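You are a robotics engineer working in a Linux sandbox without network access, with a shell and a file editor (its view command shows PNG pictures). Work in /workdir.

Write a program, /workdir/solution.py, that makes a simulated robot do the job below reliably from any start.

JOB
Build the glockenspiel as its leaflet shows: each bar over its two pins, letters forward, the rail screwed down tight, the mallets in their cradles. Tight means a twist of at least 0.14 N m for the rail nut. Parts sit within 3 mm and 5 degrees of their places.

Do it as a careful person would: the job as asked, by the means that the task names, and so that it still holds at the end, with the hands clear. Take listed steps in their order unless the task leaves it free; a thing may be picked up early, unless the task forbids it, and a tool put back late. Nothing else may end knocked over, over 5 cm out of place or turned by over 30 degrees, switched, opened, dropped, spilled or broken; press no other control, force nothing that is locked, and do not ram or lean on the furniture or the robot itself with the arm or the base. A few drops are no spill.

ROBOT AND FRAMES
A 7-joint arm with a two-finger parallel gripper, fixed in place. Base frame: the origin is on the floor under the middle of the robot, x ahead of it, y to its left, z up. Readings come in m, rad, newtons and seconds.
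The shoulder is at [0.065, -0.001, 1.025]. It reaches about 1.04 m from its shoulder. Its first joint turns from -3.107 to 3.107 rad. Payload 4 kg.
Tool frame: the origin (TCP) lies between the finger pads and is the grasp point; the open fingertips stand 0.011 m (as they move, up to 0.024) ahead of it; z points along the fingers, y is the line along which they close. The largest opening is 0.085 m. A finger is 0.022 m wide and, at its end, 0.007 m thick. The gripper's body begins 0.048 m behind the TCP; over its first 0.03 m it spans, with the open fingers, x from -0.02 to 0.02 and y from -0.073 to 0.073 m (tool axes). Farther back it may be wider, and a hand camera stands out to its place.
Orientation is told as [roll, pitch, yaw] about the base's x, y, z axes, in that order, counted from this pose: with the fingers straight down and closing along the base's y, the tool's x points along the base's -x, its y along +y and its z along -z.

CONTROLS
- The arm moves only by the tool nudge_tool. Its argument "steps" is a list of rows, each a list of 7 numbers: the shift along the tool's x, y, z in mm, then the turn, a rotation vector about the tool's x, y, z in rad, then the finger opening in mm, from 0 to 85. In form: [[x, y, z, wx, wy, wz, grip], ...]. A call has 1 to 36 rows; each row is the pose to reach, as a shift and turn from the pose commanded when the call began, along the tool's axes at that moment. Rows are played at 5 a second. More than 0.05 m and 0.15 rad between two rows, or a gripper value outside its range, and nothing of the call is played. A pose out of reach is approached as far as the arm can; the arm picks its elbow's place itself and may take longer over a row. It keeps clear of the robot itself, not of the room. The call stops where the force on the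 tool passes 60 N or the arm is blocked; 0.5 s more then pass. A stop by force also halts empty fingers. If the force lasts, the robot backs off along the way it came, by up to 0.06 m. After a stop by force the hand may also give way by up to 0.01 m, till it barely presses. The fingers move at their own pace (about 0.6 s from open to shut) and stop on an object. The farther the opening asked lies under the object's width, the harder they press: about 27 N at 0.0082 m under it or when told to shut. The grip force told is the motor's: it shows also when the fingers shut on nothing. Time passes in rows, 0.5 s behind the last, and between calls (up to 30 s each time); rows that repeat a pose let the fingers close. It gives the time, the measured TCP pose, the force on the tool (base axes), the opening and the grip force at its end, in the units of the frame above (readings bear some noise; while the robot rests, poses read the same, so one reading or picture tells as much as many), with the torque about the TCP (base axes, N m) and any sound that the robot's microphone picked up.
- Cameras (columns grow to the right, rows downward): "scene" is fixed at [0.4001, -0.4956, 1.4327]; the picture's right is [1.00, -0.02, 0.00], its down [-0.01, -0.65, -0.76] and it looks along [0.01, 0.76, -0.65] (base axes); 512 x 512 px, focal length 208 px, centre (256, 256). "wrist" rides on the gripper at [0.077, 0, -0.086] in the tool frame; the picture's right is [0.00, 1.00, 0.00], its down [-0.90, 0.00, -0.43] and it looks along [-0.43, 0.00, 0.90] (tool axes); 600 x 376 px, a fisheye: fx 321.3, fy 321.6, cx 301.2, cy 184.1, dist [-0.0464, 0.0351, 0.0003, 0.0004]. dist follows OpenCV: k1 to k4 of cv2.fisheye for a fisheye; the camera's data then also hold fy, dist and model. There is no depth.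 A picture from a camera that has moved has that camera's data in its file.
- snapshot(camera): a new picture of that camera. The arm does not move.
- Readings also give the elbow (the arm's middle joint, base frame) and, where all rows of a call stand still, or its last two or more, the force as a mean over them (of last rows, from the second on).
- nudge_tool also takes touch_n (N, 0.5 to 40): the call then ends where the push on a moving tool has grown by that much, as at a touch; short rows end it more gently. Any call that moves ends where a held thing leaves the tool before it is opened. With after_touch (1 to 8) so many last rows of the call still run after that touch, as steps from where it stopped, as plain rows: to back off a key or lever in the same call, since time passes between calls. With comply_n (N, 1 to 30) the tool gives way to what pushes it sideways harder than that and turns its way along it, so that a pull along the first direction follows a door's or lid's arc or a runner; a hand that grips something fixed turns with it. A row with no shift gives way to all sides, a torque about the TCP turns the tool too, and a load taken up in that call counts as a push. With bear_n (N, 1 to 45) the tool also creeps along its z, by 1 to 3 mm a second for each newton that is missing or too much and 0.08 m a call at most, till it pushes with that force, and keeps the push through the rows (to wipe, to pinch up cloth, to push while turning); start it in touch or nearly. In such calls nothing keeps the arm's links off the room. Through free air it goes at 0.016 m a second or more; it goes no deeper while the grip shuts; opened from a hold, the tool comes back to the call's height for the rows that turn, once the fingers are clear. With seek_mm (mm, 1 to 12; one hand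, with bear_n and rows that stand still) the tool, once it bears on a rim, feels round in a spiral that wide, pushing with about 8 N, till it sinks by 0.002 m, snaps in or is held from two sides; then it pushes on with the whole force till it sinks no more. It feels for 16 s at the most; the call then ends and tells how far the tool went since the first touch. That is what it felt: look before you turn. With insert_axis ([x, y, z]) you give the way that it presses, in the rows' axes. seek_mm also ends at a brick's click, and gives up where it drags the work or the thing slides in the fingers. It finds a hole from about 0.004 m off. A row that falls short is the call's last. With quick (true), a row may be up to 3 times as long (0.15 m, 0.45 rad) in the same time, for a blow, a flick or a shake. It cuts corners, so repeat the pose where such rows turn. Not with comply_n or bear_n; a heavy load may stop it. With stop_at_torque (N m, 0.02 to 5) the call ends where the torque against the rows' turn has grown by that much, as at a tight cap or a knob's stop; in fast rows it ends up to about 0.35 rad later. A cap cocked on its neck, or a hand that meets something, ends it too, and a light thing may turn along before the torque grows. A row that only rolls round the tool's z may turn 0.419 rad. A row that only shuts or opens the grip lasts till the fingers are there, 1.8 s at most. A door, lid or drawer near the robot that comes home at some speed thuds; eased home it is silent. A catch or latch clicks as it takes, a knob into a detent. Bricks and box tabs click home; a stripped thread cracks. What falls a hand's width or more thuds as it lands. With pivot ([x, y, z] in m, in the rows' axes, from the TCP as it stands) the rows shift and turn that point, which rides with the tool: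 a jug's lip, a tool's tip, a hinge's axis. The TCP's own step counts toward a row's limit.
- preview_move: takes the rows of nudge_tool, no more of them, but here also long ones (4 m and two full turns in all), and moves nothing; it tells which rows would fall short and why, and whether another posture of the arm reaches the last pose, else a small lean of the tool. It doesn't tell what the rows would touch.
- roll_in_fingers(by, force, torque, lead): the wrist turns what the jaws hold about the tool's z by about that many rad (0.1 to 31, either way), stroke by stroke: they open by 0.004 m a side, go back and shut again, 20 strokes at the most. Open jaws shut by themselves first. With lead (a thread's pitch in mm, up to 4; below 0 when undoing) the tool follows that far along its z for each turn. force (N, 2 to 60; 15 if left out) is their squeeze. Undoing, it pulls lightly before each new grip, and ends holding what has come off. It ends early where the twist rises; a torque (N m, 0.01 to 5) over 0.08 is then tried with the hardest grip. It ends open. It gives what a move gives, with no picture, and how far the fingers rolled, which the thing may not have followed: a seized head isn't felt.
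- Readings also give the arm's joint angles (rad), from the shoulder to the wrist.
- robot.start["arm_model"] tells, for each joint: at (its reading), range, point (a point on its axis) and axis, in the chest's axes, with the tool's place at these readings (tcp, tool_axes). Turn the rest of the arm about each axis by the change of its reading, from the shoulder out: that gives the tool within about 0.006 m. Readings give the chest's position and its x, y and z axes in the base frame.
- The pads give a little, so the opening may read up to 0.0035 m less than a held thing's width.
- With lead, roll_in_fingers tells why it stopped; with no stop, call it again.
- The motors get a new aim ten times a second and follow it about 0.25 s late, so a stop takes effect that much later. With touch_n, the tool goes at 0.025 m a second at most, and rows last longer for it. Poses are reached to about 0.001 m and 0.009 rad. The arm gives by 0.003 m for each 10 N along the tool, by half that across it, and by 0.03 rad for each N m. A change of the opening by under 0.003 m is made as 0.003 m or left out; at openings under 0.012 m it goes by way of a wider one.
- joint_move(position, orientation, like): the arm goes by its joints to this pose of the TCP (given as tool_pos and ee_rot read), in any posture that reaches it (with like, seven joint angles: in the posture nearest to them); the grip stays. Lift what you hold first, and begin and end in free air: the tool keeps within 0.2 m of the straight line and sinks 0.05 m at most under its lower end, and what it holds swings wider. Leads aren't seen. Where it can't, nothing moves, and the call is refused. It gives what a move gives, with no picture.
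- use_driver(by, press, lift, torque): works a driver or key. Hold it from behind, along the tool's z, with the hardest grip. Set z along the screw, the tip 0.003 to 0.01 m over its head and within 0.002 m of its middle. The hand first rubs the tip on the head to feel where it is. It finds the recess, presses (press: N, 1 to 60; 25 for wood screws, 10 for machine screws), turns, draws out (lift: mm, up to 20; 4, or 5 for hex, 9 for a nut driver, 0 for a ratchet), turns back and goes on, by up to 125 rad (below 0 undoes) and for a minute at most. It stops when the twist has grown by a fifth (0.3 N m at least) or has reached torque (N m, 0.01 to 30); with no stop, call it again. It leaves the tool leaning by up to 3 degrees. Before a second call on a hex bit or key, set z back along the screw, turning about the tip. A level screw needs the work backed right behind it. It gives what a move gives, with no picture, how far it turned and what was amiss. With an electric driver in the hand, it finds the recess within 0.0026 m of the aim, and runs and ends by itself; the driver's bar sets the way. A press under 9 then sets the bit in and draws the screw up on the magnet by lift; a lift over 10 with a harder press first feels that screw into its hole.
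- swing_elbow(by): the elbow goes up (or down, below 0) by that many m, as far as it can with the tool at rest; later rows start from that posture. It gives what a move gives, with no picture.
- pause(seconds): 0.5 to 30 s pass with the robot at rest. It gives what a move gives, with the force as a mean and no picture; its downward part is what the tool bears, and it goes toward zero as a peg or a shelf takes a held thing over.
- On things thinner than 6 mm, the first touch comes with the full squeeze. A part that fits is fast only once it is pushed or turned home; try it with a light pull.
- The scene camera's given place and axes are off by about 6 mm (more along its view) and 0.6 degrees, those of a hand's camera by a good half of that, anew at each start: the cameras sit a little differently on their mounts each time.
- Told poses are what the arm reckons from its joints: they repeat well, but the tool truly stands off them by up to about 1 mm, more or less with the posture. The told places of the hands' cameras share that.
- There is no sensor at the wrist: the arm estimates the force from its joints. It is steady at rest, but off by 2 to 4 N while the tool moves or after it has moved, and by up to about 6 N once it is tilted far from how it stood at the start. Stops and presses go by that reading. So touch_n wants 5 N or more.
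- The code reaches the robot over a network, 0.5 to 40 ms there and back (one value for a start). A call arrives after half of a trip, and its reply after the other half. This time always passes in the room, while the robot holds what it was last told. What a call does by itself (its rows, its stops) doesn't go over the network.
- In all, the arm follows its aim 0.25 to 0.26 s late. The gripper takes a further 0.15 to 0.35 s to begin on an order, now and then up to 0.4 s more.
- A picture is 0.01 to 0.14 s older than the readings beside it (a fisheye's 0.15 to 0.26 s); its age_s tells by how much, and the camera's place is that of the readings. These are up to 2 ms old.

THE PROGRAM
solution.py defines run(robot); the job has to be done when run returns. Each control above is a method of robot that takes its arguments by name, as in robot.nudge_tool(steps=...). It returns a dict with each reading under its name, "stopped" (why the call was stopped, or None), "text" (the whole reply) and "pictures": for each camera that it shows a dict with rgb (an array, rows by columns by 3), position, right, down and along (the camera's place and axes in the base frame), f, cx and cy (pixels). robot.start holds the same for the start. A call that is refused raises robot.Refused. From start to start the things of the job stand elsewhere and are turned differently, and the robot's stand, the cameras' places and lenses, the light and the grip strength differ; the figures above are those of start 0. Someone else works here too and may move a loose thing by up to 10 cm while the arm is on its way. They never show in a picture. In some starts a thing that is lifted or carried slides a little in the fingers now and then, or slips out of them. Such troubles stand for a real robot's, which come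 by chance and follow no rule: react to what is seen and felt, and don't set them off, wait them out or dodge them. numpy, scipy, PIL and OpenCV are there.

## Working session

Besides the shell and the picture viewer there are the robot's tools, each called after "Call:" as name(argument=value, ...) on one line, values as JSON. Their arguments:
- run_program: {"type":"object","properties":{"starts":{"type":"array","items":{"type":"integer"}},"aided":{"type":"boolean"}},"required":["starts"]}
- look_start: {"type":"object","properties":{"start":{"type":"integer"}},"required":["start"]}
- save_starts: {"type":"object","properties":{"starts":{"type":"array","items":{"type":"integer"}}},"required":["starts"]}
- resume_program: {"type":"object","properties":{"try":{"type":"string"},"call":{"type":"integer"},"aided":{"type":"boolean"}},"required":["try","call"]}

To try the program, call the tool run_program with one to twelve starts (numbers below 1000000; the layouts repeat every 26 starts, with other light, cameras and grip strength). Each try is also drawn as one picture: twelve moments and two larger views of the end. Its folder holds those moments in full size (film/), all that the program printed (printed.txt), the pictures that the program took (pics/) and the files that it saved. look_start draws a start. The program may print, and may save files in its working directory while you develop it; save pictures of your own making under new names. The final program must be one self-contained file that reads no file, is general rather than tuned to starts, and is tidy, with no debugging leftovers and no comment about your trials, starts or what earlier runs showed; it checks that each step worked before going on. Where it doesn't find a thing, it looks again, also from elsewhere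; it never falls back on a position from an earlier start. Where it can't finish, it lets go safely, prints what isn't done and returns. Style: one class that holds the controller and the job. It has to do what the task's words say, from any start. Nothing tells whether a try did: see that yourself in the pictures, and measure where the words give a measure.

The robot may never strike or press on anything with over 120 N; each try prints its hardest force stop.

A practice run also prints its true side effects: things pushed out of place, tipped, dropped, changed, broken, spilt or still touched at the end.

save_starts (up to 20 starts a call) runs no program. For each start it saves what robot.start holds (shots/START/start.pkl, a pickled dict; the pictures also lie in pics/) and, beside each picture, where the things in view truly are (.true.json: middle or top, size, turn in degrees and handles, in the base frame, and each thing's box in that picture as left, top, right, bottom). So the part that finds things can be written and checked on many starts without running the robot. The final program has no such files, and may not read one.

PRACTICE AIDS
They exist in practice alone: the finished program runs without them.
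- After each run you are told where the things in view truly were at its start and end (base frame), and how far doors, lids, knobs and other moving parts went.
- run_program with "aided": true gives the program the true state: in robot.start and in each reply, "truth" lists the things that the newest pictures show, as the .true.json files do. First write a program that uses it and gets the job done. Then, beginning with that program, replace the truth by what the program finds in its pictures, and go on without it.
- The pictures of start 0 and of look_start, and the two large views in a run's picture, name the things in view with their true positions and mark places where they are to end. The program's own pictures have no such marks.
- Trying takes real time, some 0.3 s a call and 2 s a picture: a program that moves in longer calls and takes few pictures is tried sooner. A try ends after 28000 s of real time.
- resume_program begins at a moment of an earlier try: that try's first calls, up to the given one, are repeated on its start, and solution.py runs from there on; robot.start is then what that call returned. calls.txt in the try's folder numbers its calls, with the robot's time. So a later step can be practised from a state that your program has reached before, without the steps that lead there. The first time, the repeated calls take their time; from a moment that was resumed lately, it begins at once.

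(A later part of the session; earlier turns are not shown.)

Call:
run_program(starts=[93,94,95,96,97,98])

```text
start 93: the program ran to its end; ended at 1085 s after 688 calls; force stops 0; side effects: none; picture: runs/064_start93/film.png
truly, at the start (base frame, m): glockenspiel frame middle [0.6, 0.336, 0.756], turned -44.0 degrees; tone bar middle [0.364, 0.466, 0.742], turned -43.0 degrees; tone bar middle [0.827, -0.005, 0.742], turned -45.0 degrees; tone bar middle [0.716, 0.105, 0.742], turned -45.0 degrees; tone bar middle [0.288, 0.537, 0.742], turned -43.0 degrees; tone bar middle [0.753, 0.068, 0.742], turned -45.0 degrees; tone bar middle [0.402, 0.43, 0.742], turned -43.0 degrees; tone bar middle [0.79, 0.031, 0.742], turned -45.0 degrees; tone bar middle [0.326, 0.502, 0.742], turned -43.0 degrees; keeper rail middle [0.468, 0.19, 0.729], turned -45.0 degrees; mallet middle [0.471, 0.613, 0.744], turned -43.0 degrees; mallet middle [0.901, 0.175, 0.744], turned -45.0 degrees; rail nut middle [0.188, 0.462, 0.731], turned 110.0 degrees; rail nut middle [0.791, 0.188, 0.736], turned -31.0 degrees; parts rest middle [0.386, 0.528, 0.738], turned -43.0 degrees
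truly, at the end (base frame, m): glockenspiel frame middle [0.598, 0.335, 0.756], turned -45.0 degrees; tone bar middle [0.54, 0.43, 0.759], turned -45.0 degrees; tone bar middle [0.563, 0.41, 0.759], turned -45.0 degrees; tone bar middle [0.587, 0.39, 0.759], turned -44.0 degrees; tone bar middle [0.609, 0.368, 0.759], turned -45.0 degrees; tone bar middle [0.634, 0.348, 0.759], turned -45.0 degrees; tone bar middle [0.656, 0.328, 0.759], turned -44.0 degrees; tone bar middle [0.68, 0.308, 0.759], turned -44.0 degrees; tone bar middle [0.703, 0.286, 0.759], turned -44.0 degrees; keeper rail middle [0.646, 0.383, 0.772], turned -45.0 degrees; mallet middle [0.537, 0.267, 0.751], turned -45.0 degrees; mallet middle [0.555, 0.285, 0.751], turned -45.0 degrees; rail nut middle [0.542, 0.486, 0.782], turned 89.0 degrees; rail nut middle [0.749, 0.28, 0.782], turned -49.0 degrees; parts rest middle [0.387, 0.528, 0.738], turned -43.0 degrees; glockenspiel leaflet middle [0.8, 0.51, 0.858], turned -45.0 degrees
truly, parts that move: c six piano key turns from 0 (shut) to 3 (open) degrees: -0 at the start, -0 to -0 on the way, -0 at the end; a sharp five piano key turns from 0 (shut) to 3 (open) degrees: -0 at the start, -0 to -0 on the way, -0 at the end; b five piano key turns from 0 (shut) to 3 (open) degrees: -0 at the start, -0 to -0 on the way, -0 at the end
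The glockenspiel is built.

start 94: the program ran to its end; ended at 1105 s after 693 calls; force stops 0; side effects: none; picture: runs/064_start94/film.png
truly, at the start (base frame, m): glockenspiel frame middle [0.644, 0.369, 0.756], turned -44.0 degrees; tone bar middle [0.39, 0.521, 0.742], turned -46.0 degrees; tone bar middle [0.855, 0.016, 0.742], turned -43.0 degrees; tone bar middle [0.741, 0.123, 0.742], turned -43.0 degrees; tone bar middle [0.318, 0.596, 0.742], turned -46.0 degrees; tone bar middle [0.779, 0.087, 0.742], turned -43.0 degrees; tone bar middle [0.426, 0.483, 0.742], turned -46.0 degrees; tone bar middle [0.817, 0.052, 0.742], turned -43.0 degrees; tone bar middle [0.354, 0.558, 0.742], turned -46.0 degrees; keeper rail middle [0.527, 0.206, 0.729], turned -48.0 degrees; mallet middle [0.505, 0.662, 0.744], turned -46.0 degrees; mallet middle [0.924, 0.198, 0.744], turned -43.0 degrees; rail nut middle [0.492, 0.558, 0.736], turned -129.0 degrees; rail nut middle [0.558, 0.254, 0.731], turned 65.0 degrees
truly, at the end (base frame, m): glockenspiel frame middle [0.642, 0.37, 0.756], turned -44.0 degrees; tone bar middle [0.583, 0.464, 0.759], turned -44.0 degrees; tone bar middle [0.606, 0.444, 0.759], turned -43.0 degrees; tone bar middle [0.63, 0.424, 0.759], turned -44.0 degrees; tone bar middle [0.653, 0.404, 0.759], turned -44.0 degrees; tone bar middle [0.676, 0.383, 0.759], turned -44.0 degrees; tone bar middle [0.7, 0.364, 0.759], turned -44.0 degrees; tone bar middle [0.723, 0.343, 0.759], turned -44.0 degrees; tone bar middle [0.746, 0.322, 0.759], turned -44.0 degrees; keeper rail middle [0.689, 0.418, 0.772], turned -44.0 degrees; mallet middle [0.583, 0.3, 0.751], turned -44.0 degrees; mallet middle [0.599, 0.32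, 0.751], turned -44.0 degrees; rail nut middle [0.584, 0.52, 0.782], turned -149.0 degrees; rail nut middle [0.794, 0.317, 0.782], turned 13.0 degrees; parts rest middle [0.84, 0.114, 0.738], turned -43.0 degrees; glockenspiel leaflet middle [0.854, 0.5, 0.858], turned -46.0 degrees
truly, parts that move: c six piano key turns from 0 (shut) to 3 (open) degrees: -0 at the start, -0 to -0 on the way, -0 at the end; b five piano key turns from 0 (shut) to 3 (open) degrees: -0 at the start, -0 to -0 on the way, -0 at the end
The glockenspiel is built.

start 95: the program ran to its end; ended at 1055 s after 663 calls; force stops 0; side effects: none; picture: runs/064_start95/film.png
truly, at the start (base frame, m): glockenspiel frame middle [0.605, 0.253, 0.756], turned -40.0 degrees; tone bar middle [0.33, 0.364, 0.742], turned -45.0 degrees; tone bar middle [0.812, -0.076, 0.742], turned -49.0 degrees; tone bar middle [0.71, 0.042, 0.742], turned -49.0 degrees; tone bar middle [0.257, 0.438, 0.742], turned -45.0 degrees; tone bar middle [0.744, 0.003, 0.742], turned -49.0 degrees; tone bar middle [0.367, 0.327, 0.742], turned -45.0 degrees; tone bar middle [0.778, -0.037, 0.742], turned -49.0 degrees; tone bar middle [0.294, 0.401, 0.742], turned -45.0 degrees; keeper rail middle [0.505, 0.127, 0.729], turned -44.0 degrees; mallet middle [0.442, 0.508, 0.744], turned -45.0 degrees; mallet middle [0.9, 0.098, 0.744], turned -49.0 degrees; rail nut middle [0.243, 0.492, 0.731], turned 164.0 degrees; rail nut middle [0.485, 0.082, 0.731], turned -136.0 degrees; parts rest middle [0.354, 0.425, 0.738], turned -45.0 degrees; c six piano key middle [0.121, 0.64, 0.794], turned to -0.0 degrees (shut 0.0, open 3.0)
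truly, at the end (base frame, m): glockenspiel frame middle [0.605, 0.253, 0.756], turned -40.0 degrees; tone bar middle [0.539, 0.343, 0.759], turned -40.0 degrees; tone bar middle [0.564, 0.325, 0.759], turned -40.0 degrees; tone bar middle [0.589, 0.307, 0.759], turned -40.0 degrees; tone bar middle [0.614, 0.288, 0.759], turned -40.0 degrees; tone bar middle [0.639, 0.269, 0.759], turned -40.0 degrees; tone bar middle [0.664, 0.25, 0.759], turned -40.0 degrees; tone bar middle [0.689, 0.232, 0.759], turned -41.0 degrees; tone bar middle [0.713, 0.213, 0.759], turned -40.0 degrees; keeper rail middle [0.648, 0.304, 0.772], turned -40.0 degrees; mallet middle [0.55, 0.181, 0.751], turned -40.0 degrees; mallet middle [0.566, 0.201, 0.751], turned -40.0 degrees; rail nut middle [0.537, 0.399, 0.782], turned 120.0 degrees; rail nut middle [0.76, 0.211, 0.782], turned -179.0 degrees; parts rest middle [0.807, 0.023, 0.738], turned -49.0 degrees; parts rest middle [0.354, 0.425, 0.738], turned -45.0 degrees
truly, parts that move: c six piano key turns from 0 (shut) to 3 (open) degrees: -0 at the start, -0 to -0 on the way, -0 at the end
The glockenspiel is built.

start 96: the program ran to its end; ended at 1212 s after 757 calls; force stops 0; side effects: none; picture: runs/064_start96/film.png
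truly, at the start (base frame, m): glockenspiel frame middle [0.55, 0.362, 0.756], turned -42.0 degrees; tone bar middle [0.311, 0.496, 0.742], turned -45.0 degrees; tone bar middle [0.76, 0.058, 0.742], turned -48.0 degrees; tone bar middle [0.655, 0.173, 0.742], turned -48.0 degrees; tone bar middle [0.237, 0.569, 0.742], turned -45.0 degrees; tone bar middle [0.69, 0.135, 0.742], turned -48.0 degrees; tone bar middle [0.347, 0.459, 0.742], turned -45.0 degrees; tone bar middle [0.725, 0.096, 0.742], turned -48.0 degrees; tone bar middle [0.274, 0.532, 0.742], turned -45.0 degrees; keeper rail middle [0.431, 0.256, 0.729], turned -42.0 degrees; mallet middle [0.422, 0.639, 0.744], turned -45.0 degrees; mallet middle [0.844, 0.234, 0.744], turned -48.0 degrees; rail nut middle [0.434, 0.518, 0.736], turned 57.0 degrees; rail nut middle [0.84, 0.161, 0.736], turned 151.0 degrees; parts rest middle [0.335, 0.556, 0.738], turned -45.0 degrees; c six piano key middle [0.086, 0.747, 0.794], turned to -0.0 degrees (shut 0.0, open 3.0)
truly, at the end (base frame, m): glockenspiel frame middle [0.55, 0.361, 0.756], turned -43.0 degrees; tone bar middle [0.488, 0.454, 0.759], turned -42.0 degrees; tone bar middle [0.512, 0.435, 0.759], turned -43.0 degrees; tone bar middle [0.536, 0.416, 0.759], turned -42.0 degrees; tone bar middle [0.559, 0.395, 0.759], turned -43.0 degrees; tone bar middle [0.584, 0.376, 0.759], turned -42.0 degrees; tone bar middle [0.608, 0.355, 0.759], turned -43.0 degrees; tone bar middle [0.631, 0.337, 0.759], turned -43.0 degrees; tone bar middle [0.655, 0.317, 0.759], turned -42.0 degrees; keeper rail middle [0.595, 0.411, 0.772], turned -43.0 degrees; mallet middle [0.509, 0.31, 0.751], turned -42.0 degrees; mallet middle [0.49, 0.292, 0.751], turned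 -43.0 degrees; rail nut middle [0.488, 0.51, 0.782], turned 44.0 degrees; rail nut middle [0.703, 0.312, 0.782], turned 127.0 degrees; parts rest middle [0.753, 0.156, 0.738], turned -48.0 degrees; parts rest middle [0.335, 0.556, 0.738], turned -45.0 degrees
truly, parts that move: c six piano key turns from 0 (shut) to 3 (open) degrees: -0 at the start, -0 to -0 on the way, -0 at the end; a sharp five piano key turns from 0 (shut) to 3 (open) degrees: -0 at the start, -0 to -0 on the way, -0 at the end; b five piano key turns from 0 (shut) to 3 (open) degrees: -0 at the start, -0 to -0 on the way, -0 at the end
The teal bar: the arm stopped on its way: stopped in row 8: the held thing left the tool; the commanded pose is now the measured one.
The teal bar: there was no room for the fingers.
The blue bar: the arm stopped on its way: stopped in row 14: the held thing left the tool; the commanded pose is now the measured one.
The purple bar: the arm stopped on its way: stopped in row 5: the held thing left the tool; the commanded pose is now the measured one.
The pink bar: the arm stopped on its way: stopped in row 11: the held thing left the tool; the commanded pose is now the measured one.
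The glockenspiel is built.

start 97: the program ran to its end; ended at 1175 s after 736 calls; force stops 0; side effects: none; picture: runs/064_start97/film.png
truly, at the start (base frame, m): glockenspiel frame middle [0.559, 0.28, 0.756], turned -45.0 degrees; tone bar middle [0.29, 0.402, 0.742], turned -41.0 degrees; tone bar middle [0.731, -0.059, 0.742], turned -45.0 degrees; tone bar middle [0.62, 0.05, 0.742], turned -45.0 degrees; tone bar middle [0.211, 0.469, 0.742], turned -41.0 degrees; tone bar middle [0.657, 0.014, 0.742], turned -45.0 degrees; tone bar middle [0.329, 0.368, 0.742], turned -41.0 degrees; tone bar middle [0.694, -0.023, 0.742], turned -45.0 degrees; tone bar middle [0.25, 0.436, 0.742], turned -41.0 degrees; keeper rail middle [0.421, 0.079, 0.729], turned 136.0 degrees; mallet middle [0.391, 0.553, 0.744], turned -41.0 degrees; mallet middle [0.805, 0.121, 0.744], turned -45.0 degrees; rail nut middle [0.396, 0.148, 0.731], turned -91.0 degrees; rail nut middle [0.873, 0.211, 0.731], turned -42.0 degrees; glockenspiel leaflet middle [0.744, 0.421, 0.858], turned -43.0 degrees; parts rest middle [0.309, 0.464, 0.738], turned -41.0 degrees
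truly, at the end (base frame, m): glockenspiel frame middle [0.558, 0.28, 0.756], turned -44.0 degrees; tone bar middle [0.499, 0.375, 0.759], turned -44.0 degrees; tone bar middle [0.523, 0.355, 0.759], turned -44.0 degrees; tone bar middle [0.547, 0.335, 0.759], turned -44.0 degrees; tone bar middle [0.57, 0.314, 0.759], turned -44.0 degrees; tone bar middle [0.593, 0.294, 0.759], turned -44.0 degrees; tone bar middle [0.616, 0.274, 0.759], turned -44.0 degrees; tone bar middle [0.64, 0.253, 0.759], turned -44.0 degrees; tone bar middle [0.662, 0.232, 0.759], turned -45.0 degrees; keeper rail middle [0.606, 0.328, 0.772], turned 135.0 degrees; mallet middle [0.497, 0.213, 0.751], turned -44.0 degrees; mallet middle [0.515, 0.231, 0.751], turned -44.0 degrees; rail nut middle [0.501, 0.431, 0.782], turned -120.0 degrees; rail nut middle [0.71, 0.226, 0.782], turned -46.0 degrees; parts rest middle [0.718, 0.039, 0.738], turned -44.0 degrees; glockenspiel leaflet middle [0.743, 0.425, 0.858], turned -42.0 degrees
truly, parts that move: a sharp five piano key turns from 0 (shut) to 3 (open) degrees: -0 at the start, -0 to -0 on the way, -0 at the end; b five piano key turns from 0 (shut) to 3 (open) degrees: -0 at the start, -0 to -0 on the way, -0 at the end; c six piano key turns from 0 (shut) to 3 (open) degrees: -0 at the start, -0 to -0 on the way, -0 at the end; f five piano key turns from 0 (shut) to 3 (open) degrees: -0 at the start, -0 to -0 on the way, -0 at the end; e five piano key turns from 0 (shut) to 3 (open) degrees: -0 at the start, -0 to -0 on the way, -0 at the end; g sharp five piano key turns from 0 (shut) to 3 (open) degrees: -0 at the start, -0 to -0 on the way, -0 at the end; a five piano key turns from 0 (shut) to 3 (open) degrees: -0 at the start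, -0 to -0 on the way, -0 at the end
The green bar: the arm stopped on its way: stopped in row 4: the held thing left the tool; the commanded pose is now the measured one.
The green bar: the arm stopped on its way: stopped in row 19: the held thing left the tool; the commanded pose is now the measured one.
The left nut: the arm stopped on its way: stopped in row 7: the held thing left the tool; the commanded pose is now the measured one.
The glockenspiel is built.

start 98: the program ran to its end; ended at 87 s after 47 calls; force stops 0; side effects: none; picture: runs/064_start98/film.png
truly, at the start (base frame, m): glockenspiel frame middle [0.557, 0.355, 0.756], turned -50.0 degrees; tone bar middle [0.289, 0.479, 0.742], turned -42.0 degrees; tone bar middle [0.774, 0.041, 0.742], turned -46.0 degrees; tone bar middle [0.665, 0.152, 0.742], turned -46.0 degrees; tone bar middle [0.212, 0.549, 0.742], turned -42.0 degrees; tone bar middle [0.701, 0.115, 0.742], turned -46.0 degrees; tone bar middle [0.328, 0.444, 0.742], turned -42.0 degrees; tone bar middle [0.738, 0.078, 0.742], turned -46.0 degrees; tone bar middle [0.251, 0.514, 0.742], turned -42.0 degrees; keeper rail middle [0.422, 0.235, 0.729], turned -45.0 degrees; mallet middle [0.394, 0.627, 0.744], turned -42.0 degrees; mallet middle [0.851, 0.22, 0.744], turned -46.0 degrees; rail nut middle [0.529, 0.67, 0.731], turned -74.0 degrees; rail nut middle [0.627, 0.021, 0.731], turned -51.0 degrees; parts rest middle [0.31, 0.541, 0.738], turned -42.0 degrees
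truly, at the end (base frame, m): glockenspiel frame middle [0.557, 0.355, 0.756], turned -50.0 degrees; tone bar middle [0.289, 0.479, 0.742], turned -42.0 degrees; tone bar middle [0.774, 0.041, 0.742], turned -46.0 degrees; tone bar middle [0.665, 0.152, 0.742], turned -46.0 degrees; tone bar middle [0.212, 0.549, 0.742], turned -42.0 degrees; tone bar middle [0.701, 0.115, 0.742], turned -46.0 degrees; tone bar middle [0.328, 0.444, 0.742], turned -42.0 degrees; tone bar middle [0.738, 0.078, 0.742], turned -46.0 degrees; tone bar middle [0.251, 0.514, 0.742], turned -42.0 degrees; keeper rail middle [0.422, 0.235, 0.729], turned -45.0 degrees; mallet middle [0.394, 0.627, 0.744], turned -42.0 degrees; mallet middle [0.851, 0.22, 0.744], turned -46.0 degrees; rail nut middle [0.529, 0.67, 0.731], turned -74.0 degrees; rail nut middle [0.627, 0.021, 0.731], turned -51.0 degrees; glockenspiel leaflet middle [0.772, 0.53, 0.858], turned -47.0 degrees; parts rest middle [0.31, 0.541, 0.738], turned -42.0 degrees
Getting ready: the frame is not where it was seen.
Getting ready: the frame is not where it was seen.
Getting ready: the frame is not where it was seen.
Stopped: the work cannot be made out.
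Not done: red bar, orange bar, yellow bar, green bar, teal bar, blue bar, purple bar, pink bar, rail, left nut, right nut, rear mallet, front mallet.
```

```bash
cd /workdir/runs/064_start98; ls pics | head -30 | tr '\n' ' '; python - <<'E'
import cv2,glob,numpy as np
fs=sorted(glob.glob('pics/*wrist.png'))[:6]
ims=[cv2.resize(cv2.imread(f),None,fx=0.8,fy=0.8,interpolation=cv2.INTER_AREA) for f in fs]
cv2.imwrite('/workdir/v/a.png',np.vstack([np.hstack(ims[:3]),np.hstack(ims[3:6])]))
E
cat pics/$(ls pics | grep wrist.json | sed -n 3p); cat /workdir/dev/lg.py
```

```text
000_scene.json 000_scene.png 000_wrist.json 000_wrist.png 004_wrist.json 004_wrist.png 006_wrist.json 006_wrist.png 009_wrist.json 009_wrist.png 012_wrist.json 012_wrist.png 015_wrist.json 015_wrist.png 017_wrist.json 017_wrist.png 023_wrist.json 023_wrist.png 025_wrist.json 025_wrist.png 028_wrist.json 028_wrist.png 030_wrist.json 030_wrist.png 034_wrist.json 034_wrist.png 036_wrist.json 036_wrist.png 042_wrist.json 042_wrist.png {"position": [0.5967, 0.4014, 0.9864], "right": [0.6412, -0.7675, -0.0024], "down": [-0.7207, -0.6032, 0.3417], "along": [-0.2637, -0.2173, -0.9398], "f": 321.3, "cx": 301.2, "cy": 184.1, "fy": 321.6, "dist": [-0.0464, 0.0351, 0.0003, 0.0004], "model": "fisheye", "age_s": 0.213}import pickle,glob,hashlib,cv2,numpy as np,sys,os
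from off import module,Dummy
def load(m,run):
    run=glob.glob('/workdir/runs/'+run)[0]; L=pickle.load(open(run+'/log.pkl','rb')); s=int(run.split('start')[-1])
    if not os.path.exists(run+'/md5.pkl'):
        pickle.dump({hashlib.md5(np.ascontiguousarray(cv2.imread(f)[...,::-1]).tobytes()).hexdigest():f for f in glob.glob(run+'/pics/*wrist.png')},open(run+'/md5.pkl','wb'))
    H=pickle.load(open(run+'/md5.pkl','rb'))
    class V(dict):
        def __missing__(self,k):
            if k=='image': self[k]=cv2.imread(H[self['md5']])[...,::-1].astype(np.float32)*np.float32(self.get('balance',1)); return self[k]
            if k=='grain': self[k]=np.median(np.linalg.norm(cv2.Laplacian(self['image'],-1),axis=2)); return self[k]
            raise KeyError(k)
    r=Dummy(); r.start=pickle.load(open(f'/workdir/shots/{s%26}/start.pkl','rb')); b=m.Builder(r)
    v0=[v for v in L if v['tags'][0] in('approach','fetch')][:1]
    if v0 and 'mats' not in v0[0]: restore(b,v0[0]); b.mats=b.find_mats()
    return b,[V(v) for v in L]
def restore(b,v):
    b.frame=v['frame']; b.trim=v['trim']; b.table=b.frame[2,3]; b.leaflet=v['leaflet']; b.held=v['held']; b.part=None; b.mats=v.get('mats',b.mats)
    for p in b.kit:
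        p.pose=v['poses'][p.name]; p.done=p.name in v['done']
        if p.name==v['part']: b.part=p
def mod(): return module(['p0_head.py','p1_motion.py','p2_find.py','p3_cal.py','p4_job.py','dbg.py'])
if __name__=='__main__':
    from vm import tile
    m=mod(); b,L=load(m,sys.argv[1]); sc=float(sys.argv[2]); cols=int(sys.argv[3])
    ims=[]
    for i in map(int,sys.argv[4:]):
        im=cv2.resize((255*(L[i]['image'][...,::-1]/255)**0.7).astype(np.uint8),None,fx=sc,fy=sc,interpolation=cv2.INTER_AREA)
        cv2.putText(im,f"{i} {L[i]['tags'][0]}",(5,15),0,0.5,(0,255,255)); ims.append(im)
    cv2.imwrite('/workdir/v/a.png',tile(ims,cols))
```

View /workdir/v/a.png

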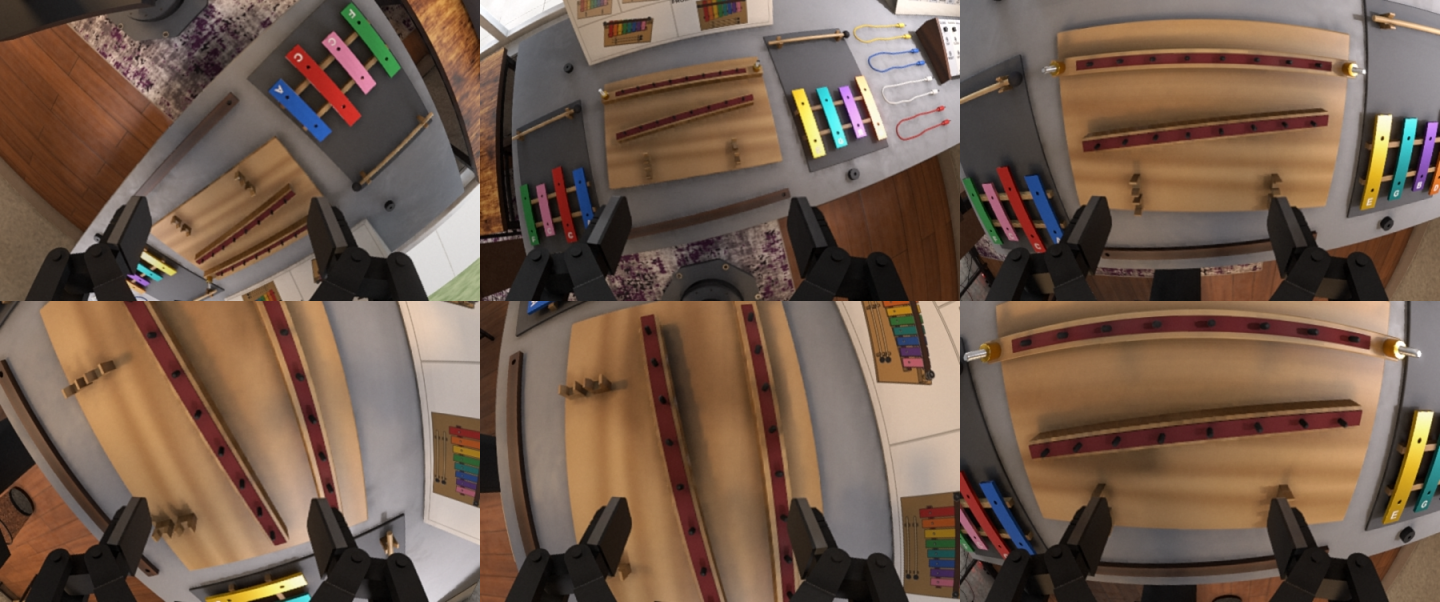

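```bash
cd /workdir/dev; ls; cat p3_cal.py | head -330
```

```text
an.sh
arm.py
cal.pkl
cam.py
case.txt
ch.sh
col1.py
col2.py
crop.py
crop2.py
cropm.py
dbg.py
drop.py
ed.py
ex.sh
exp0.py
exp1.py
exp10.py
exp11.py
exp12.py
exp2.py
exp2h.py
exp3.py
exp4.py
exp5.py
exp6.py
exp7.py
exp7h.py
exp8.py
exp9.py
fin.sh
fing.py
geo.py
geo1.py
geo2.py
lg.py
lib0.py
m3.py
mk.sh
mont.py
mv.py
off.py
old
p0_head.py
p1_motion.py
p2_find.py
p3_cal.py
p4_job.py
py.sh
rs.sh
sh.sh
t1.py
t_bar.py
t_cal.py
t_chain.txt
t_chain2.txt
t_ends.txt
t_exam.txt
t_find.py
t_flip.txt
t_gap.txt
t_leaf.py
t_leaf.txt
t_leaf2.txt
t_mal.txt
t_nutv.py
t_ov.py
t_p2.py
t_plan.py
t_plate.txt
t_plays.py
t_rev.py
t_roll.txt
t_same.txt
t_set.py
t_shaft.txt
t_shaft2.txt
t_stock.txt
t_strokes.py
t_stud.txt
t_tint.txt
t_wh2.txt
t_wh3.txt
t_wheel.txt
t_x.py
tl.sh
trouble.py
truths.py
views0.pkl
vm.py


    # ---------------------------------------------------------------- getting ready

    def spot_frame(self, view):
        """The frame's pose, if a picture shows it. Once found, it is known which way round it stands."""
        plates = self.blobs(view, (15, 45), 2 * PLATE[:2], self.table + PLATE[2])
        guesses = [plate @ flat(-PLATE * UP, turn) for plate, turn in product(plates, (0, np.pi))]
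        slack, reaches = (15, 15, 15, 5, 5, 100), (10, 6, 4, 3, 2, 1.5)
        fits = [self.fit([view], frame_outline, guess, slack, reaches, self.on_frame(guess))
                for guess in guesses if self.frame is None or gap(guess, self.frame)[1] < 1]
        place, share = max(fits, key=lambda fit: fit[1], default=(None, 0))
        return flat(place[:3, 3], yaw_of(place)) if share > 0.75 else None

    def find_frame(self):
        """Looks round from high above the table."""
        self.frame = None
        for radius, lean in ((0.45, 0.65), (0.55, 0.8), (0.4, 0.4)):
            for bearing in np.radians([30, 0, 60, -30, 90]):
                tool = self.perch(bearing, radius, lean)
                self.unwind(tool)
                self.move(tool, opening=0.085, rest=2)
                self.frame = self.spot_frame(self.look())
                if self.frame is not None:
                    return
        raise Setback('the frame is not to be seen')

    def calibrate(self):
        """Finds how the camera sits on the hand, from views of the frame that have to agree, and its colour cast."""
        sightings = []
        for eye, turn, lean in (((0, 60, 270), 0, 0.1), ((-40, 40, 200), 1.2, 0), ((10, 30, 205), 1.45, 0.55),
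                                ((0, 60, 190), 0, 0), ((-10, 30, 205), -1.45, 0.55), ((40, 40, 200), -1.2, 0)):
            tool = hand((0, 0, 0), yaw_of(self.frame) + np.pi / 2 + turn, lean)
            tool = shifted(tool, apply(self.frame, np.array(eye) * MM) - (tool @ self.mount)[:3, 3])
            self.travel(shifted(tool, -1.2 * self.frame[:3, 1] * max(0, self.stretch(tool) - 0.71)))
            view = self.look()
            place, share = self.fit([view], frame_outline, self.frame, (8, 8, 8, 10, 10, 30), (16, 10, 6, 4, 3, 2, 1.5))
            if share < 0.7:
                raise Setback('the frame is not where it was seen')
            sightings.append((view, place))
            self.frame = flat(place[:3, 3], yaw_of(place))
        points = np.array([(x, y, 0.025) for x in (-0.12, 0.12) for y in (-0.05, 0.07)])

        def misfit(p):
            trim, frame = pose(p[:3], p[3:6]), apply(flat(p[6:9], p[9]), points)
            errors = [apply(view['told'] @ trim @ inv(view['camera']) @ place, points) - frame
                      for view, place in sightings]
            return np.r_[np.ravel(errors) / (0.8 * MM), p[:3] / (4 * MM), p[3:6] / 0.007]

        best = least_squares(misfit, np.r_[np.zeros(6), self.frame[:3, 3], yaw_of(self.frame)], x_scale=MM)
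        if best.fun[:-6].std() > 1:
            raise Setback('the views of the frame do not agree')
        self.trim, self.frame, self.table = pose(best.x[:3], best.x[3:6]), flat(best.x[6:9], best.x[9]), best.x[8]
        xs, ys = np.linspace(-0.14, 0.14, 15)[:, None], np.linspace(-0.1, -0.04, 7)
        wood = np.nanmedian(np.vstack([self.colours(view, place, xs, ys, PLATE[2]) for view, place in sightings]), 0)
        self.balance *= PLATE_COLOUR / wood * wood.sum() / PLATE_COLOUR.sum()

    def survey(self, distance, shift):
        """Pictures of the whole table round the frame."""
        spots = [(120, -140), (330, -140), (330, 10), (330, 170), (120, 110),
                 (-120, 110), (-330, 170), (-330, 10), (-330, -140), (-120, -140)]
        views = [self.look_at(apply(self.frame, (x * MM * (1 + 3 * shift), y * MM + shift, 0)), distance, 8 * shift)
                 for x, y in spots]
        if self.leaflet is None:
            self.find_leaflet([view for view in views[2:8] if view])
        return [view for view in views if view]

    def take_stock(self):
        """Finds the parts and the mats under the bars, and gives each nut the nearer stud."""
        for distance, shift in SURVEYS:
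            views = self.survey(distance, shift)
            for part in self.kit:
                for mark, place in self.search(views, part)[:1] if part.pose is None else ():
                    if mark > 0.45:
                        showing = [view for view in views if self.shows(view, part, place)]
                        self.note(showing, part, self.level(showing, part, place, 5 * MM))
                        self.mats = self.find_mats()
            if self.leaflet is not None and all(part.pose is not None for part in self.kit):
                break
        left, right = (part for part in self.kit if part.kind == 'nut')
        if left.pose is not None and right.pose is not None and (right.pose - left.pose)[:3, 3] @ self.frame[:3, 0] < 0:
            left.pose, right.pose = right.pose, left.pose

    def find_mats(self):
        """The poses of the mats, from the row of bars on either side of the frame."""
        bars = [inv(self.frame) @ part.pose for part in self.kit if part.kind == 'bar' and part.pose is not None]
        rows = [np.array([bar for bar in bars if side * bar[0, 3] > 0]) for side in (-1, 1)]
        return [self.frame @ flat((*row[:, :2, 3].mean(0), 0), np.median(-np.arctan(row[:, 0, 0] / row[:, 1, 0])))
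                @ pose((0, -MAT_BARS_Y, 0)) for row in rows if len(row) > 2]

    # ---------------------------------------------------------------- keeping track

    def note(self, views, part, place):
        """Takes a pose for a part, with a bar's letter and a standing nut's upper face at the proper end."""
        part.pose = place @ flat((0, 0, 0), np.pi * (part.on_edge and place[:3, 0] @ part.top < -0.3))
        if part.kind == 'bar':
            letter = self.letter_end(views, part, place)
            part.pose, part.face_down = place @ flat((0, 0, 0), np.pi * (letter < 0)), abs(letter) < 0.5

    def close_views(self, part, place):
        """Three pictures of a place from different sides."""
        views = [self.look_at(place[:3, 3], 0.16 + 0.17 * part.length, turn, slant)
                 for turn, slant in ((0.9, 0.4), (-0.9, 0.4), (0, -0.4))]
        return [view for view in views if view]

    def level(self, views, part, place, within):
        """A part's pose as lying level on the table, a mat, its rest there or the plate, if it nearly does."""
        beyond = [((np.abs(apply(inv(under), place[:3, 3])) - size)[:2].max(), size[2])
                  for under, size in [(self.frame, PLATE)] + [(mat, MAT) for mat in self.mats]]
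        floors = [top for out, top in beyond if out < 15 * MM] + ([0] if min(beyond)[0] > -15 * MM else [])
        rests = [floor + part.half[2] for floor in floors]
        if part.kind in ('bar', 'mallet') and beyond[0][0] > 0:
            rests.append(part.rest)
        height = place[2, 3] - self.table
        rest = min(rests, key=lambda rest: abs(rest - height))
        if abs(rest - height) > within or abs(place[2, 0]) * part.half[0] > within:
            return place
        sight = np.mean([view['camera'][:3, 3] for view in views] or [place[:3, 3] + UP], 0) - place[:3, 3]
        place = flat(place[:3, 3] + sight * (rest - height) / sight[2], yaw_of(place))
        return self.fit(views, part.outline, place, (3, 3, 0, 0, 0, 30), (5, 3, 2, 1.5))[0]

    def settle(self, views, part, place):
        """The likeness and the pose of a part in close pictures: level, unless a free fit is clearly better."""
        slack = {'nut': (3, 3, 6, 120, 120, 60), 'mallet': (6, 5, 8, 0, 80, 60)}.get(part.kind, (6, 5, 8, 120, 100, 60))
        starts = [(0, 0), (0, 4)] + [(roll, 0) for roll in (-0.6, 0.6) if part.kind in ('bar', 'rail')]
        fits = [self.fit(views, part.outline, place @ pose(turn=(roll, 0, 0)), slack, (14, 10, 7, 5, 3, 2, 1.5)[skip:])
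                for roll, skip in starts]
        free = max(fits, key=lambda fit: fit[1] + 0.02 * (fit is fits[0]))[0]
        if part.kind == 'mallet':
            free = flat(free[:3, 3], yaw_of(free)) @ pose(turn=(0, -np.arcsin(free[2, 0]), 0))
        level = self.level(views, part, free, (20 if part.kind == 'nut' else 8) * MM)
        corners = box_points(part.half, 1)
        apart = np.abs(apply(free, corners) - apply(level, corners))[:, 2].max()
        near = apart < (3 if part.kind == 'nut' else 1.5) * MM
        shares = [self.fit(views, part.outline, place, (0.1, 0.1, 0.1, 0, 0, 0), (2,))[1] for place in (free, level)]
        marks = [self.judge(views, part, place) for place in (free, level)]
        better = shares[0] > shares[1] + 0.06 or marks[0] > marks[1] + 0.15
        return (marks[0], free) if better and not near else (marks[1], level)

    def examine(self, part, guess, least=0.5):
        """Looks closely whether a part lies at a pose or near it, with at least that likeness, and notes just how."""
        for _ in range(2):
            part.pose = guess
            views = self.close_views(part, guess)
            found = [(*(self.settle(views, part, guess) if views else (0, guess)), part.forms[part.on_edge])]
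            for form in part.forms:
                if max(mark for mark, _, _ in found) < 0.75:
                    vars(part).update(form)
                    found += [(*self.settle(views, part, place), form)
                              for _, place in self.search(views, part, astray=True)[:2]]
            mark, place, form = max(found, key=lambda entry: entry[0])
            if part.kind in ('bar', 'rail') and abs(place[2, 1]) > abs(place[2, 2]):
                place = place @ pose(turn=(-np.copysign(np.pi / 2, place[2, 1]), 0, 0))
                form = part.forms[not form['on_edge']]
            vars(part).update(form, pose=None)
            print(part.name, 'examined', fmt(inv(self.frame) @ place), np.round([f[0] for f in found], 2), 'EDGE' * part.on_edge)  # DEV
            if mark < least or not self.vacant(part, place):
                return False
            self.note(views, part, place)
            if gap(guess, place)[0] < 30 * MM:
                break
            guess = part.pose
        return True

    def locate(self, part):
        """Finds a part anew: where it last was, round that place, or anywhere on the table, even if it is faint."""
        def sweeps():
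            if last is not None:
                middle = np.r_[last[:2, 3], self.table]
                views = [self.look_at(middle + self.frame[:3, :3] @ by, 0.27, turn)
                         for by, turn in (((0, -0.06, 0), 0), ((-0.07, 0.04, 0), 0.4), ((0.07, 0.04, 0), -0.4))]
                yield [view for view in views if view], 0.5
            for (distance, shift), least in zip(SURVEYS, (0.5, 0.42, 0.34)):
                yield self.survey(distance, shift), least

        last = part.pose
        if last is not None and self.examine(part, last):
            return
        for views, least in sweeps():
            for form in part.forms:
                vars(part).update(form)
                for mark, place in self.search(views, part, astray=True)[:2]:
                    vars(part).update(form)
                    if mark > 0.4 and self.examine(part, place, least):
                        return
        raise Failure(f'the {part.name} is not to be seen')

    def neighbours(self, part, within):
        """The parts that lie that near to one and may be taken away."""
        return [other for other in self.kit if other is not part and other.pose is not None
                and (not other.done or other.kind == 'mallet')
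                and clearance(bulk(part, part.pose), bulk(other, other.pose)) < within]

    def on_frame(self, frame):
        """Boxes round the parts that are in their places; those of bars take in the pins."""
        done = [part for part in self.kit if part.done]
        return ([box for part in done for box in bulk(part, frame @ part.seat)]
                + [(frame @ part.seat, np.r_[part.half[0], 3 * MM, 8 * MM]) for part in done if part.kind == 'bar'])

    def follow_frame(self, views, hidden=()):
        """The frame is loose, so its pose is renewed from each picture that aims a part at it."""
        place, share = self.fit(views, frame_outline, self.frame, (3, 3, 0.7, 1.5, 1.5, 15), (10, 6, 4, 3, 2, 1.5),
                                [*hidden, *self.on_frame(self.frame)])
        print('   frame', fmt(inv(self.frame) @ place), round(share, 2))  # DEV
        if share < 0.45:
            raise Setback('the frame is not where it was')
        self.frame = flat((*place[:2, 3], self.table), yaw_of(place))
        return place

    def check_frame(self):
        """Looks from high above whether the frame still stands where it stood."""
        view = self.look_at(self.frame[:3, 3], 0.34)
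        place = view and self.spot_frame(view)
        if place is not None:
            self.frame = flat((*place[:2, 3], self.table), yaw_of(place))
```

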